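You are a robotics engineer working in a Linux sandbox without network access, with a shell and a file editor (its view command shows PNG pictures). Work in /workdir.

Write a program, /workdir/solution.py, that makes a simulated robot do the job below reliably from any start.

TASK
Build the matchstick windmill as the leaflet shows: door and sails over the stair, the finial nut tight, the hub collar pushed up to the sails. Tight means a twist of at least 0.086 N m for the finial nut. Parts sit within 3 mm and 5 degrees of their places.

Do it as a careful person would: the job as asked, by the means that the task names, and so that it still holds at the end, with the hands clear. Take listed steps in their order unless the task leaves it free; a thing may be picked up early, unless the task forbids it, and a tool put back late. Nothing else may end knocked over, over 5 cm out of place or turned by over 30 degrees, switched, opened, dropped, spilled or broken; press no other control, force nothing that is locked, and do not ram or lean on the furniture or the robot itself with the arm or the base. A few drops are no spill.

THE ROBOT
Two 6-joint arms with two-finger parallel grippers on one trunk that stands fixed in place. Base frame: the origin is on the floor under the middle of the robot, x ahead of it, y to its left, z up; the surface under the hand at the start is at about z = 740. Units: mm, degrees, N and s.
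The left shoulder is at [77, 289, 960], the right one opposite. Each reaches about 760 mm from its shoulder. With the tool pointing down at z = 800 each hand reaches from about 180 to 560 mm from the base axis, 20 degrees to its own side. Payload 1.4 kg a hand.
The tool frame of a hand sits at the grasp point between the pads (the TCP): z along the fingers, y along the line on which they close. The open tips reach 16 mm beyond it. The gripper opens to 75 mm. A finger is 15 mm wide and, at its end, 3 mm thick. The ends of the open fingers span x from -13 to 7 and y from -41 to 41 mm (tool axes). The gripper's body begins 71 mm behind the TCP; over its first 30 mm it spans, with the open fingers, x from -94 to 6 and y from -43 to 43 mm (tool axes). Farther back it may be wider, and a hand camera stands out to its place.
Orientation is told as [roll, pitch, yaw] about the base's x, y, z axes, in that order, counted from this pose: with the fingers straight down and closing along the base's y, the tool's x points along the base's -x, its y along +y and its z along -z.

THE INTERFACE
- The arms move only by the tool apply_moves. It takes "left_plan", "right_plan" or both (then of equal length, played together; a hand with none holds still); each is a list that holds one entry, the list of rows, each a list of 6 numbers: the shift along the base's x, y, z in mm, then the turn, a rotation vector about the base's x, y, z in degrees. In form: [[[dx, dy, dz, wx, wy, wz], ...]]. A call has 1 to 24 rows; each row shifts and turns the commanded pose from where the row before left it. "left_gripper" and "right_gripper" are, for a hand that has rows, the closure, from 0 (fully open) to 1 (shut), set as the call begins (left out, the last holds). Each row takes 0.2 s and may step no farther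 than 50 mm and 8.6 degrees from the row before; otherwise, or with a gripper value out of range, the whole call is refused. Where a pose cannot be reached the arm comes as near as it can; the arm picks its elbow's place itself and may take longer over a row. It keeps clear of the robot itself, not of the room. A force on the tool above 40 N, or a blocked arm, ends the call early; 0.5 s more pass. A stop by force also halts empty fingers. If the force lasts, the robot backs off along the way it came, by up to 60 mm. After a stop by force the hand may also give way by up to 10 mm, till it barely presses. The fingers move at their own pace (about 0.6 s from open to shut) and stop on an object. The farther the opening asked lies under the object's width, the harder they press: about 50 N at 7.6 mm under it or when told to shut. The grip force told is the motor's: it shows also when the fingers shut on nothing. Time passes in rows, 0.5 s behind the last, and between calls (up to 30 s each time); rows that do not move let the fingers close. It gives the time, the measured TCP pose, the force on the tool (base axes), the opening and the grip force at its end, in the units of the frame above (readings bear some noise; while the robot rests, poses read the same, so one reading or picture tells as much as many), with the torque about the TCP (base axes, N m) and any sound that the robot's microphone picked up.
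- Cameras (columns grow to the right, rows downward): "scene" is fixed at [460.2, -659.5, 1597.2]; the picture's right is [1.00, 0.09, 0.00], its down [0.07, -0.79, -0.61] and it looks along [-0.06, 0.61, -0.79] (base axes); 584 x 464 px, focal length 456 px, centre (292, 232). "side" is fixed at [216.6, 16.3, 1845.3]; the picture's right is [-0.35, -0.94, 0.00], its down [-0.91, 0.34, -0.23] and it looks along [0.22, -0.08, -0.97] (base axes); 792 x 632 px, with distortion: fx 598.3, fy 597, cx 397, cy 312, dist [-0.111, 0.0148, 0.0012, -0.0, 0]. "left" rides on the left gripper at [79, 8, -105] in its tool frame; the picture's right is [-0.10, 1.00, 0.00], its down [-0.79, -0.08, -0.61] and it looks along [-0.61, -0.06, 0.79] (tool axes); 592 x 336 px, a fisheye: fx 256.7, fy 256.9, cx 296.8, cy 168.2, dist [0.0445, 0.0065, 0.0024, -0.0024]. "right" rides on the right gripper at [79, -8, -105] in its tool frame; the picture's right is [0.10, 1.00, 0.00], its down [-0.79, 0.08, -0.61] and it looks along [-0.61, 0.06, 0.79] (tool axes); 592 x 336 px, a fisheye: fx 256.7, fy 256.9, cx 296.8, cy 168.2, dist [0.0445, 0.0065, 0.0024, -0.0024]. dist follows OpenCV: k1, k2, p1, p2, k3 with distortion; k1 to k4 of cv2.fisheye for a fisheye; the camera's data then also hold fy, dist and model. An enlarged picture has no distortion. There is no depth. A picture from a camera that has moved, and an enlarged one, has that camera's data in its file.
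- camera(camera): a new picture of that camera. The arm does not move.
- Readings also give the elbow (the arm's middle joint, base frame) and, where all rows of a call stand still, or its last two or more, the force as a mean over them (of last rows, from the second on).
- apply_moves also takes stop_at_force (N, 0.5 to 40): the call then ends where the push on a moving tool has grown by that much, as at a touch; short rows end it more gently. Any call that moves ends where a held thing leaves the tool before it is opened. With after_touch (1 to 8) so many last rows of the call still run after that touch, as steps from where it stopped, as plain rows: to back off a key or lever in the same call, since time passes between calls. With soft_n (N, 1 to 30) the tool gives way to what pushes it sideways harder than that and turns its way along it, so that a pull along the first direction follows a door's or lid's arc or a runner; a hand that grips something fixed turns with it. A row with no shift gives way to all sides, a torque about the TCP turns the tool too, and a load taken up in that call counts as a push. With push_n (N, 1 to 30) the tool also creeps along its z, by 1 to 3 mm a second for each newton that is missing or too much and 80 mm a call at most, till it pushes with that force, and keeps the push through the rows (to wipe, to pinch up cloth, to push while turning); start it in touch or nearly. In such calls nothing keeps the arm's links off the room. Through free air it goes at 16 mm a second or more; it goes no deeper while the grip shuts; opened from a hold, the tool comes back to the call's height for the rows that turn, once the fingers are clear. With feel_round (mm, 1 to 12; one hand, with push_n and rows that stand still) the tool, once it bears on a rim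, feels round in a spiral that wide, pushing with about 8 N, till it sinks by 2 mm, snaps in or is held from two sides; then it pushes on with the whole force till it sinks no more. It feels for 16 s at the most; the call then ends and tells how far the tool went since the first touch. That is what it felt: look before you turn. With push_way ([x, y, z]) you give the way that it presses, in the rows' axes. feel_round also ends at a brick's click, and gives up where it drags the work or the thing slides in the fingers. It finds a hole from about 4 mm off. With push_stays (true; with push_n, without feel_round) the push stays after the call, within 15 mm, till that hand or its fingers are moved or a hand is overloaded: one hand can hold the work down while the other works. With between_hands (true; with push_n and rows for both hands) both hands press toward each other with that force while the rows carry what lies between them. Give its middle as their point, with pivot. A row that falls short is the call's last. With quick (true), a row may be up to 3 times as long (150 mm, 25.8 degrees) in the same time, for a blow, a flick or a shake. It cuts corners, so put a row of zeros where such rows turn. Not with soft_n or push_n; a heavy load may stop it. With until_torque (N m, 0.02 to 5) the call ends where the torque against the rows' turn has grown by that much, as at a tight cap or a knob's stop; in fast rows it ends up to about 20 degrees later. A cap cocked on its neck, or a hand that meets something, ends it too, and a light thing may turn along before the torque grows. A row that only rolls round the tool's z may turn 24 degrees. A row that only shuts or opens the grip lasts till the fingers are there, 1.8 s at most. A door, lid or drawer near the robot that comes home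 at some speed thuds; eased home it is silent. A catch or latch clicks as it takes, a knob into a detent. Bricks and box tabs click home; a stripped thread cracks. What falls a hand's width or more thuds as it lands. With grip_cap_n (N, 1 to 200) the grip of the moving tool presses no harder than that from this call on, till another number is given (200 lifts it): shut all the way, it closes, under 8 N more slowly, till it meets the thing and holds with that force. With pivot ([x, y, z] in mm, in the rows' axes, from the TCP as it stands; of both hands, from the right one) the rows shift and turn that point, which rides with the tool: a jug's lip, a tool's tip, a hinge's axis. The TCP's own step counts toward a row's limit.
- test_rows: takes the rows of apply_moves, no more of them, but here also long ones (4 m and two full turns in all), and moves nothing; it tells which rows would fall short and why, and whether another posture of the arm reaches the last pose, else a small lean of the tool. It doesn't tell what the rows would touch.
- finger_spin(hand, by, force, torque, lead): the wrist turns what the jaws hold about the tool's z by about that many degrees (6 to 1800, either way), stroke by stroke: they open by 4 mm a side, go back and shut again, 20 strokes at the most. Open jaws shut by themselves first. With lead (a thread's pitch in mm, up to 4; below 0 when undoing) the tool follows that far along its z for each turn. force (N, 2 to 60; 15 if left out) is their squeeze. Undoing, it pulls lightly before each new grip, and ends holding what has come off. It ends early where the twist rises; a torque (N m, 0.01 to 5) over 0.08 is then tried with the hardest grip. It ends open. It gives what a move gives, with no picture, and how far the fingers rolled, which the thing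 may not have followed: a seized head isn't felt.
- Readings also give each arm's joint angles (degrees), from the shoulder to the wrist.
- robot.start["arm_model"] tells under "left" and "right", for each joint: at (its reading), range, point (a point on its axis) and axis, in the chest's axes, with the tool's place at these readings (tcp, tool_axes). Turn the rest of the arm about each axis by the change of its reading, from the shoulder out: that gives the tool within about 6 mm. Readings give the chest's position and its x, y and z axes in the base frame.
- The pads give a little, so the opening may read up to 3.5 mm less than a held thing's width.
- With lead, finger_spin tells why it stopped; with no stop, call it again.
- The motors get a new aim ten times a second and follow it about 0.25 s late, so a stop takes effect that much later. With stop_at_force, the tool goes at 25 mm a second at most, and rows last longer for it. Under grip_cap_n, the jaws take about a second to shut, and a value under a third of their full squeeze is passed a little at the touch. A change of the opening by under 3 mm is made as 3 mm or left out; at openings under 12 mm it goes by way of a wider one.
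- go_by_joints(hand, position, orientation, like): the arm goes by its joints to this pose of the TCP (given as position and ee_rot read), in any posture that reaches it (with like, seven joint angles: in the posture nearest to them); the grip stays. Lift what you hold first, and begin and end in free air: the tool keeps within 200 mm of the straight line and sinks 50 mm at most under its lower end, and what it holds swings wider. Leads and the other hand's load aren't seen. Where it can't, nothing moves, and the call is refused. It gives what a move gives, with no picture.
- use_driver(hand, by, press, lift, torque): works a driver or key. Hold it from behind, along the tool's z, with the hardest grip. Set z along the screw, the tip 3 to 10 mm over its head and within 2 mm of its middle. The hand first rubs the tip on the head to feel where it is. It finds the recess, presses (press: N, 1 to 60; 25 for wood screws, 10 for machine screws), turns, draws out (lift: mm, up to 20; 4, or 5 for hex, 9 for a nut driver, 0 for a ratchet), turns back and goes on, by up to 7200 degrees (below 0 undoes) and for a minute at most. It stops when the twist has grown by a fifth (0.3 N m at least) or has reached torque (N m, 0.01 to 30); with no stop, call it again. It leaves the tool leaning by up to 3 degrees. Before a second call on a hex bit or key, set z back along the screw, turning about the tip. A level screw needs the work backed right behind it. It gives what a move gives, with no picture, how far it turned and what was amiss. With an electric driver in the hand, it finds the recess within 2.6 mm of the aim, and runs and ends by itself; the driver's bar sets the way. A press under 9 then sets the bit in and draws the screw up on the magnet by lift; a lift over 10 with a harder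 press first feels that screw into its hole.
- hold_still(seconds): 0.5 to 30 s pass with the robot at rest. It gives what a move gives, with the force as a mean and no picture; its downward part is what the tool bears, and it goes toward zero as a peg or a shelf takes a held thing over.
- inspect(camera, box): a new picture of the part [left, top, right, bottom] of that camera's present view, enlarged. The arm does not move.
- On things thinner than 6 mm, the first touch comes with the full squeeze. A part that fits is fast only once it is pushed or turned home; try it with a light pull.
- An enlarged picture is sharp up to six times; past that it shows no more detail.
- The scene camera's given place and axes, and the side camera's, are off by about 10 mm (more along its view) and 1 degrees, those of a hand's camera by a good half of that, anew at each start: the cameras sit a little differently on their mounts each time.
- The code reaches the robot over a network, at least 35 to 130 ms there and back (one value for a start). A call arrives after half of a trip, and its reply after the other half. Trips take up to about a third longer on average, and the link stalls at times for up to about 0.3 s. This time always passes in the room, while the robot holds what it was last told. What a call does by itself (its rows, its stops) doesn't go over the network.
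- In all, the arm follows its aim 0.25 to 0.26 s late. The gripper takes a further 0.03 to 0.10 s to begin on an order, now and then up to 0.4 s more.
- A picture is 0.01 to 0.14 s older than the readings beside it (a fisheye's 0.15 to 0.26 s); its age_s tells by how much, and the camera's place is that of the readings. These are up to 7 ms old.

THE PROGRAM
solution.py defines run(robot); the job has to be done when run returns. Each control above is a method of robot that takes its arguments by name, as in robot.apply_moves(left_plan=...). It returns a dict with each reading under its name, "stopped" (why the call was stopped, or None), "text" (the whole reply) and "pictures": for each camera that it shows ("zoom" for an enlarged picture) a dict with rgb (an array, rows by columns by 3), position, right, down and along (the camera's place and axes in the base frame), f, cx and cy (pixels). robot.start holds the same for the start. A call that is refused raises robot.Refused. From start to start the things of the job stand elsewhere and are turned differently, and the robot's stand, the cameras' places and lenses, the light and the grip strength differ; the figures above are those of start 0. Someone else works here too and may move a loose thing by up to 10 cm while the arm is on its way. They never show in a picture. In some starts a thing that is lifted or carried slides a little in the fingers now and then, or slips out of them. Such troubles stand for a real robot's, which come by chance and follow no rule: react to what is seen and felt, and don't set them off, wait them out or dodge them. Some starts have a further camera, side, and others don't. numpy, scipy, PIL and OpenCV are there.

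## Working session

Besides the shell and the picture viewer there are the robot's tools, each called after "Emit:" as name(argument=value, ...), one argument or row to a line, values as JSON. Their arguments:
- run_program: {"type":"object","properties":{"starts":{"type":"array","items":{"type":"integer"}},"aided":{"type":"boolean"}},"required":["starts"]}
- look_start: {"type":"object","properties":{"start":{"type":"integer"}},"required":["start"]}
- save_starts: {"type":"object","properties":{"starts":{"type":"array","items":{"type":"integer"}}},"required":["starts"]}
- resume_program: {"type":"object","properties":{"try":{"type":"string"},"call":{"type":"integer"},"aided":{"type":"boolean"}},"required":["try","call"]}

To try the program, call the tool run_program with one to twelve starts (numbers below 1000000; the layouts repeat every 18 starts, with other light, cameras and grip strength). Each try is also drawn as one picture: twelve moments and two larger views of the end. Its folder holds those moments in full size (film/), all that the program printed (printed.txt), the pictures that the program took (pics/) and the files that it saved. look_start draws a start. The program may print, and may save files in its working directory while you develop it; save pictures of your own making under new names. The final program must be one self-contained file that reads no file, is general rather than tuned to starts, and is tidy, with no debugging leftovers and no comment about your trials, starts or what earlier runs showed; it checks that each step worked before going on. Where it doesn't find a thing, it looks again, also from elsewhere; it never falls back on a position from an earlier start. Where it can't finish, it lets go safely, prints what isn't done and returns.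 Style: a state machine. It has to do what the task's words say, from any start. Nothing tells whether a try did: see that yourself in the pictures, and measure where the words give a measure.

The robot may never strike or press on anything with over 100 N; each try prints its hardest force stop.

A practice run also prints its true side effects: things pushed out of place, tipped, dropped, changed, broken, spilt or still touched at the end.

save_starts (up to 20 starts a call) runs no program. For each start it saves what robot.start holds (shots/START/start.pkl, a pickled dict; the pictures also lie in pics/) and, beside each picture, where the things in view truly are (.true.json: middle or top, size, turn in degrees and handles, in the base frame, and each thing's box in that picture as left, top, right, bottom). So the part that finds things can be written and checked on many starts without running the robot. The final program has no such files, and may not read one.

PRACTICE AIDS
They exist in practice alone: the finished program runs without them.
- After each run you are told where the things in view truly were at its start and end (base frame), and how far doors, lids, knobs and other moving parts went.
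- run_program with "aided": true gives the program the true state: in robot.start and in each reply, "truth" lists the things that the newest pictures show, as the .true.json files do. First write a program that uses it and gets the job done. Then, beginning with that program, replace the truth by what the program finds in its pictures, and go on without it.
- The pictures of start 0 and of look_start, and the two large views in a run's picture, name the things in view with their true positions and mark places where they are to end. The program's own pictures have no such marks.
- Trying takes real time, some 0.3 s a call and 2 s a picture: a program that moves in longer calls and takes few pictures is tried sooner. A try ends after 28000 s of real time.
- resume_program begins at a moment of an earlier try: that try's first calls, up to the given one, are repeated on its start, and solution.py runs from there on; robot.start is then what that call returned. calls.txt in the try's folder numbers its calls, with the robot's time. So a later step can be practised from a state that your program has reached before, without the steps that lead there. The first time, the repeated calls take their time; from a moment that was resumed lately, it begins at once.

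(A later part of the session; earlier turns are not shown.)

```bash
cd /workdir && ls && wc -l src/*.py dev/*.py
```

```text
dev
pics
runs
shots
solution.py
src
start0
tmp
   108 src/a_geometry.py
   169 src/b_arm.py
   115 src/c_shapes.py
   116 src/d_kit.py
   361 src/e_vision.py
    91 src/f_space.py
   196 src/g_hand.py
   302 src/h_scene.py
   188 src/i_parts.py
   171 src/j_plan.py
   196 src/k_find.py
    35 dev/basic.py
    15 dev/cams3.py
    61 dev/dims.py
    32 dev/errfit.py
     2 dev/ex.py
   174 dev/exp.py
    19 dev/fitk.py
    50 dev/gen.py
    51 dev/grid0.py
    55 dev/grid1.py
    47 dev/grid2.py
    61 dev/kin.py
    28 dev/kin0.py
     5 dev/m.py
     9 dev/mont.py
    13 dev/plot.py
     7 dev/t1.py
    14 dev/t10.py
    17 dev/t11.py
    24 dev/t12.py
    13 dev/t13.py
    13 dev/t14.py
     6 dev/t15.py
     9 dev/t16.py
    13 dev/t2.py
     8 dev/t3.py
    24 dev/t4.py
    36 dev/t5.py
    28 dev/t5b.py
    13 dev/t6.py
    19 dev/t7.py
    22 dev/t8.py
    21 dev/t9.py
    32 dev/tf.py
    12 dev/tf1.py
    28 dev/truth.py
  3029 total
```

```bash
cd /workdir && cat src/a_geometry.py src/b_arm.py src/c_shapes.py
```

```text
import contextlib
import copy
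import itertools

import cv2
import numpy as np
from scipy.linalg import block_diag
from scipy.optimize import least_squares
from scipy.spatial import ConvexHull
from scipy.spatial.transform import Rotation

# ----------------------------------------------------------------------------
# Rigid motions (mm and radians; a pose is a 4 x 4 matrix, or a stack of them)
# ----------------------------------------------------------------------------

X, Y, Z = np.eye(3)
DEG = np.pi / 180
DOWN = np.diag([-1.0, 1.0, -1.0])


def unit(v):
    return v / (np.linalg.norm(v, axis=-1, keepdims=True) + 1e-12)


def norm(v):
    return np.linalg.norm(v, axis=-1)


def turn(axis, angle):
    """Rotation by angle (a number or an array) about a unit axis."""
    cross = np.array([[0, -axis[2], axis[1]], [axis[2], 0, -axis[0]], [-axis[1], axis[0], 0]])
    angle = np.asarray(angle, float)[..., None, None]
    return np.eye(3) + np.sin(angle) * cross + (1 - np.cos(angle)) * (cross @ cross)


def expm(vector):
    return turn(unit(vector), norm(vector))


def rotvec(rot):
    return Rotation.from_matrix(rot).as_rotvec()


def pose(rot=np.eye(3), at=(0, 0, 0)):
    rot, at = np.asarray(rot, float), np.asarray(at, float)
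    out = np.zeros(np.broadcast_shapes(rot.shape[:-2], at.shape[:-1]) + (4, 4))
    out[..., :3, :3], out[..., :3, 3], out[..., 3, 3] = rot, at, 1
    return out


def shift(*at):
    return pose(at=at if len(at) == 3 else at[0])


def inv(p):
    rot = np.swapaxes(p[..., :3, :3], -1, -2)
    return pose(rot, -(rot @ p[..., :3, 3:])[..., 0])


def apply(p, points):
    return np.asarray(points, float) @ np.swapaxes(p[..., :3, :3], -1, -2) + (
        p[:3, 3] if p.ndim == 2 else p[..., None, :3, 3])


def about(centre, rot):
    """The motion that turns by rot about the point centre."""
    return pose(rot, centre - rot @ centre)


def gap(a, b):
    """Shift and rotation vector that lead from pose a to pose b."""
    return np.r_[b[:3, 3] - a[:3, 3], rotvec(b[:3, :3] @ a[:3, :3].T)]


def moved(p, step):
    """Pose p shifted by step[:3] and turned about its own origin by step[3:]."""
    return pose(expm(step[3:]) @ p[:3, :3], p[:3, 3] + step[:3])


def spread(mm, degrees):
    """Covariance of a pose whose place and turn are known so well, along and about x, y and z."""
    return np.diag(np.r_[np.ones(3) * mm, np.ones(3) * DEG * np.asarray(degrees)] ** 2)


def carried(doubt, lever):
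    """A pose's covariance as it shows at a point that lies by lever from its origin."""
    slopes = np.eye(6)
    slopes[:3, 3:] = np.cross(np.eye(3), lever).T
    return slopes @ doubt @ slopes.T


def aligning(a, b):
    """The least rotation that takes direction a to direction b."""
    a, b = unit(np.asarray(a, float)), unit(np.asarray(b, float))
    axis = np.cross(a, b)
    if norm(axis) < 1e-9:
        axis = np.cross(a, X if abs(a[0]) < 0.9 else Y)
    return turn(unit(axis), np.arccos(np.clip(a @ b, -1, 1)))


def meet_level(eyes, rays, height):
    """Where falling rays from some eyes come down to a height."""
    return eyes + rays * (height - eyes[..., 2:]) / np.minimum(rays[..., 2:], -1e-3)


def tool_axes(heading, lean, roll=0.0):
    """Tool axes: fingers down, rolled, leant forward and turned to a heading."""
    return turn(Z, heading) @ turn(Y, -np.asarray(lean)) @ DOWN @ turn(Z, roll)
from a_geometry import *

# ----------------------------------------------------------------------------
# The arms: kinematics, and how their true places differ from the readings
# ----------------------------------------------------------------------------

SIDES = {"left": 1, "right": -1}
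LOWEST = np.radians([-148, -88, 14, -88, 2, -118])
HIGHEST = np.radians([173, 118, 175, 88, 178, 118])
UPPER_ARM, FOREARM, CRANK = 264.0, np.hypot(245, 60), np.arctan2(60, 245)
WRIST, REACH, OFFSET = 74.0, 166.3, 44.0


def shoulder(side):
    return np.array([60.0, 300.0 * side, 960.0])


def links(side, q):
    """Poses of the six links, each on its joint's axis, and of the tool."""
    steps = [pose(turn(Z, -side * q[..., 0]), shoulder(side)),
             pose(turn(Y, q[..., 1]), (20, 0, 0)),
             pose(turn(Y, q[..., 2] - np.pi / 2), (0, 0, UPPER_ARM)),
             pose(turn(Y, q[..., 3]), (245, 0, 60)),
             pose(turn(Z, side * (q[..., 4] - np.pi / 2)), (WRIST, 0, 0)),
             pose(turn(X, -side * q[..., 5])),
             pose(turn(Y, np.pi / 2), (REACH, 0, -OFFSET))]
    return list(itertools.accumulate(steps, np.matmul))


def forward(side, q):
    return links(side, q)[-1]


def inverse(side, tool):
    """Joint angles for tool poses, elbow up; out of reach, the elbow comes out past its limit."""
    rot, along = tool[..., :3, :3], tool[..., :3, 2]
    wrist = tool[..., :3, 3] - REACH * along - OFFSET * rot[..., 0] - shoulder(side)
    heading = np.arctan2(wrist[..., 1], wrist[..., 0])
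    local = (turn(Z, -heading) @ along[..., None])[..., 0]
    pitch = (np.arctan2(-local[..., 2], local[..., 0]) + np.pi / 2) % (2 * np.pi) - np.pi / 2
    swing = np.arcsin(np.clip(local[..., 1], -1, 1))
    out = norm(wrist[..., :2]) - WRIST * np.cos(pitch) - 20
    up = wrist[..., 2] + WRIST * np.sin(pitch)
    cosine = (out ** 2 + up ** 2 - UPPER_ARM ** 2 - FOREARM ** 2) / (2 * UPPER_ARM * FOREARM)
    bend = np.arccos(np.clip(cosine, -1, 1)) - np.maximum(cosine - 1, 0)
    lift = np.arctan2(out, up) - np.arctan2(FOREARM * np.sin(bend),
                                            UPPER_ARM + FOREARM * np.cos(bend))
    rest = np.swapaxes(turn(Z, heading) @ turn(Y, pitch) @ turn(Z, swing), -1, -2) @ rot
    return np.stack([-side * heading, lift, bend + CRANK, pitch - lift - bend - CRANK + np.pi / 2,
                     side * swing + np.pi / 2,
                     -side * np.arctan2(rest[..., 2, 1], rest[..., 1, 1])], -1)


def slack(q):
    """How far the joints are from their limits, in degrees; the stretched elbow counts less."""
    room = np.minimum(q - LOWEST, HIGHEST - q) / DEG
    return np.minimum(room.min(-1), (q[..., 2] - LOWEST[2]) / DEG - 15)


def joint_axes(side, frames):
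    """Directions of the six joint axes and points on them."""
    own = np.array([-side * Z, Y, Y, Y, side * Z, -side * X])
    frames = np.stack(frames[:6], -3)
    return (frames[..., :3, :3] @ own[..., None])[..., 0], frames[..., :3, 3]


def jacobian(side, q, point):
    """Shift of a point on the tool and turn of the tool for a turn of each joint."""
    axes, origins = joint_axes(side, links(side, q))
    return np.vstack([np.cross(axes, point - origins).T, axes.T])


def weight_torques(side, q):
    """Rough torques of the arm's own weight on its joints, in N m."""
    frames = links(side, q)
    axes, origins = joint_axes(side, frames)
    torques = np.zeros(q.shape)
    for link, mass, centre in ((1, 1.2, (0, 0, 132)), (2, 1.0, (122, 0, 55)), (3, 0.45, (60, 0, 20)),
                               (4, 0.35, (20, 0, 0)), (6, 0.7, (-35, 0, -95))):
        levers = apply(frames[link], [centre]) - origins
        share = (np.cross(levers, -0.00981 * mass * Z) * axes).sum(-1)
        torques += share * (np.arange(6) <= link)
    return torques


def small_motion(x):
    """The pose of shift x[:3] and rotation vector x[3:]; x may be a stack."""
    rot = Rotation.from_rotvec(x[..., 3:].reshape(-1, 3)).as_matrix()
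    return pose(rot.reshape(x.shape[:-1] + (3, 3)), x[..., :3])


def gaps(a, b):
    """As gap, for stacks of poses."""
    rot = b[..., :3, :3] @ np.swapaxes(a[..., :3, :3], -1, -2)
    turns = rotvec(rot.reshape(-1, 3, 3)).reshape(rot.shape[:-1])
    return np.concatenate([b[..., :3, 3] - a[..., :3, 3], turns], -1)


class ArmModel:
    """Where the tool truly is for given readings, learnt from the pictures of its camera.

    The unknowns are the stand's offset, the joints' offsets, their give under load, their
    backlash and the tool's offset. play tells, from -1 to 1, to which side each backlash is taken up.
    """

    BACKLASH = np.radians([0.12, 0.1, 0.08, 0.4, 0.28, 0.3])
    USUAL = np.r_[np.zeros(12), np.radians([0.0, 0.03, 0.0, 0.7, 2.0, 1.0]), BACKLASH, np.zeros(6)]
    SPREAD = np.r_[30, 30, 8, np.radians([1.2, 1.2, 3, 1, 1, 1.5, 2.5, 2.5, 2.5]),
                   np.radians([0.01, 0.1, 0.2, 1.0, 1.5, 1.5]), BACKLASH / 2, 2, 2, 2, [0.8 * DEG] * 3]
    SCATTER = spread(0.5, 0.13)

    def __init__(self, side):
        self.side, self.x = side, self.USUAL.copy()
        self.doubt = np.diag(self.SPREAD ** 2)
        self.sightings = []
        self.latest = np.zeros(6), np.zeros(6)

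    def ends(self, x):
        base = shift(shoulder(self.side))
        return base @ small_motion(x[..., :6]) @ inv(base), small_motion(x[..., 24:])

    def bend(self, q, play, x):
        return x[..., 6:12] + x[..., 12:18] * weight_torques(self.side, q) - x[..., 18:24] * play

    def smooth(self, q, play, x):
        stand, offset = self.ends(x)
        return stand @ forward(self.side, q + self.bend(q, play, x)) @ offset

    def nearby(self, q):
        """What the smooth model missed in the latest picture, fading with the distance from it."""
        seen_at, missed = self.latest
        return small_motion(missed * np.exp(-(norm(q - seen_at)[..., None] / (30 * DEG)) ** 2))

    def true(self, q, play=0.0):
        return self.smooth(q, play, self.x) @ self.nearby(q)

    def joints(self, tool, play=0.0, rounds=2):
        """The joint readings at which the tool truly has the given poses."""
        stand, offset = self.ends(self.x)
        q = inverse(self.side, inv(stand) @ tool @ inv(offset)) - self.x[6:12]
        for _ in range(rounds):
            bent = inverse(self.side, inv(stand) @ tool @ inv(offset @ self.nearby(q)))
            q = bent - self.bend(q, play, self.x)
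        return q

    def slopes(self, q, play):
        steps = np.diag(self.SPREAD) * 1e-3
        changed = self.smooth(q[:, None], play[:, None], self.x + steps)
        return np.swapaxes(gaps(self.smooth(q, play, self.x)[:, None], changed), 1, 2) / steps.sum(0)

    def uncertainty(self, q, play):
        slopes = self.slopes(q[None], play[None])[0]
        return slopes @ self.doubt @ slopes.T + self.SCATTER

    def learn(self, q, play, tool, doubt):
        """Takes in that the tool was seen at a pose, with the given covariance."""
        self.sightings.append((q, play, tool, np.linalg.inv(doubt + self.SCATTER)))
        qs, plays, tools, weights = (np.array(a) for a in zip(*self.sightings[-80:]))
        for step in range(3):
            slopes, misses = self.slopes(qs, plays), gaps(self.smooth(qs, plays, self.x), tools)
            trust = 1 / (1 + np.einsum("ni,nij,nj->n", misses, weights, misses) / 30)
            trust[-1] = trust[-1] if step else 1
            weighted = np.swapaxes(slopes, 1, 2) @ (weights * trust[:, None, None])
            self.doubt = np.linalg.inv((weighted @ slopes).sum(0) + np.diag(self.SPREAD ** -2))
            pull = (weighted @ misses[..., None]).sum(0)[:, 0]
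            self.x += self.doubt @ (pull - (self.x - self.USUAL) / self.SPREAD ** 2)
        modelled = self.smooth(q, play, self.x)
        better = moved(modelled, self.SCATTER @ weights[-1] @ gap(modelled, tool))
        self.latest = q, gap(np.eye(4), inv(modelled) @ better)
from b_arm import *

# ----------------------------------------------------------------------------
# Shapes: unions of convex solids, each of one material
# ----------------------------------------------------------------------------

(WOOD, BROWN, RED, GREEN, BLUE, BRASS, STEEL, WHITE, DARK, BEECH, RIM, MAT, TABLE, BLACK,
 OTHER) = range(15)


class Shape:
    """A union of convex solids, with points along their edges and a ray caster."""

    def __init__(self, solids, spacing=2.0):
        self.solids = solids
        planes, self.first, self.faces, ends, sides = [], [], [], [], []
        start = 0
        for corners, _ in solids:
            hull = ConvexHull(corners)
            own = np.unique(hull.equations.round(6) + 0.0, axis=0)
            on = np.abs(corners @ own[:, :3].T + own[:, 3]) < 1e-3
            for i, j in itertools.combinations(range(len(own)), 2):
                shared = np.flatnonzero(on[:, i] & on[:, j])
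                if len(shared) == 2:
                    ends.append(start + shared)
                    sides.append((len(planes) + i, len(planes) + j))
            self.first.append(len(planes))
            planes.extend(own)
            start += len(corners)
        self.corners = np.vstack([corners for corners, _ in solids])
        self.normals, self.offsets = np.array(planes)[:, :3], np.array(planes)[:, 3]
        self.materials = np.array([material for _, material in solids])
        self.owner = np.repeat(np.arange(len(solids)), np.diff(self.first + [len(planes)]))
        self.low, self.high = self.corners.min(0), self.corners.max(0)
        self.centre = (self.low + self.high) / 2
        self.radius = norm(self.corners - self.centre).max()

        ends, sides = np.array(ends), np.array(sides)
        span = self.corners[ends[:, 1]] - self.corners[ends[:, 0]]
        count = np.where(norm(span) < 0.8, 0, np.clip(np.round(norm(span) / spacing), 1, 150))
        edge = np.repeat(np.arange(len(ends)), count.astype(int))
        self.share = np.concatenate([(np.arange(n) + 0.5) / n for n in count if n])[:, None]
        self.ends, self.sides = ends[edge], sides[edge]
        self.edge_points = self.corners[self.ends[:, 0]] + self.share * span[edge]
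        self.edge_steps = span[edge] / count[edge, None]

    def distance(self, points):
        """How far points lie outside the shape, at least; negative inside."""
        return np.maximum.reduceat(points @ self.normals.T + self.offsets, self.first, axis=1).min(1)

    def cast(self, origin, rays):
        """Distance to the first hit of each unit ray (inf for none) and the plane that is hit."""
        depth, plane = np.full(len(rays), np.inf), np.zeros(len(rays), int)
        to_centre = self.centre - origin
        near = np.flatnonzero(norm(np.cross(rays, to_centre)) < self.radius)
        if len(near):
            slope = (rays[near] @ self.normals.T).astype(np.float32)
            slope[slope == 0] = 1e-9
            reach = -(self.normals @ origin + self.offsets).astype(np.float32) / slope
            entering = np.where(slope < 0, reach, -np.inf)
            enter = np.maximum.reduceat(entering, self.first, axis=1)
            leave = np.minimum.reduceat(np.where(slope > 0, reach, np.inf), self.first, axis=1)
            enter[(enter > leave) | (enter < 0)] = np.inf
            depth[near] = enter.min(1)
            first_hit = self.owner == enter.argmin(1)[:, None]
            plane[near] = np.where(first_hit, entering, -np.inf).argmax(1)
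        return depth, plane


class Skin:
    """Points spread over a shape's surface, with their normals and materials; each stands for an area."""

    def __init__(self, shape, count=220):
        random, hits = np.random.default_rng(0), []
        for way in unit(random.normal(size=(60, 3))):
            eye = shape.centre + 3000 * way
            across = unit(np.cross(way, random.normal(size=(200, 3))))
            rays = unit(shape.centre + across * shape.radius * np.sqrt(random.random((200, 1))) - eye)
            depth, plane = shape.cast(eye, rays)
            hits += [(eye + d * ray, p) for d, ray, p in zip(depth, rays, plane) if d < np.inf]
        points, planes = (np.array(a) for a in zip(*[hits[k] for k in random.permutation(len(hits))[:count]]))
        self.points, self.normals = points, shape.normals[planes]
        self.materials = shape.materials[shape.owner[planes]]
        self.area = 4 * np.pi * shape.radius ** 2 * len(hits) / (60 * 200) / len(points)


class Body:
    """A shape at a pose."""

    def __init__(self, shape, at):
        self.shape, self.pose = shape, at

    @property
    def centre(self):
        return apply(self.pose, self.shape.centre)


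def box(xs, ys, zs, material):
    """A box; a single number stands for a width about zero."""
    spans = [(-s / 2, s / 2) if np.isscalar(s) else s for s in (xs, ys, zs)]
    return np.array(list(itertools.product(*spans)), float), material


def stack(sides, levels, material, at=(0, 0)):
    """A convex solid through regular polygons, given as (height, width across flats)."""
    angles = (np.arange(sides) + 0.5) * 2 * np.pi / sides
    ring = np.c_[np.cos(angles), np.sin(angles)] / np.cos(np.pi / sides) / 2
    return np.vstack([np.c_[ring * width + at, np.full(sides, z)] for z, width in levels]), material


def placed(p, solids):
    return [(apply(p, corners), material) for corners, material in solids]


LAID = pose(turn(Y, 90 * DEG))      # takes a solid's z axis to x
```

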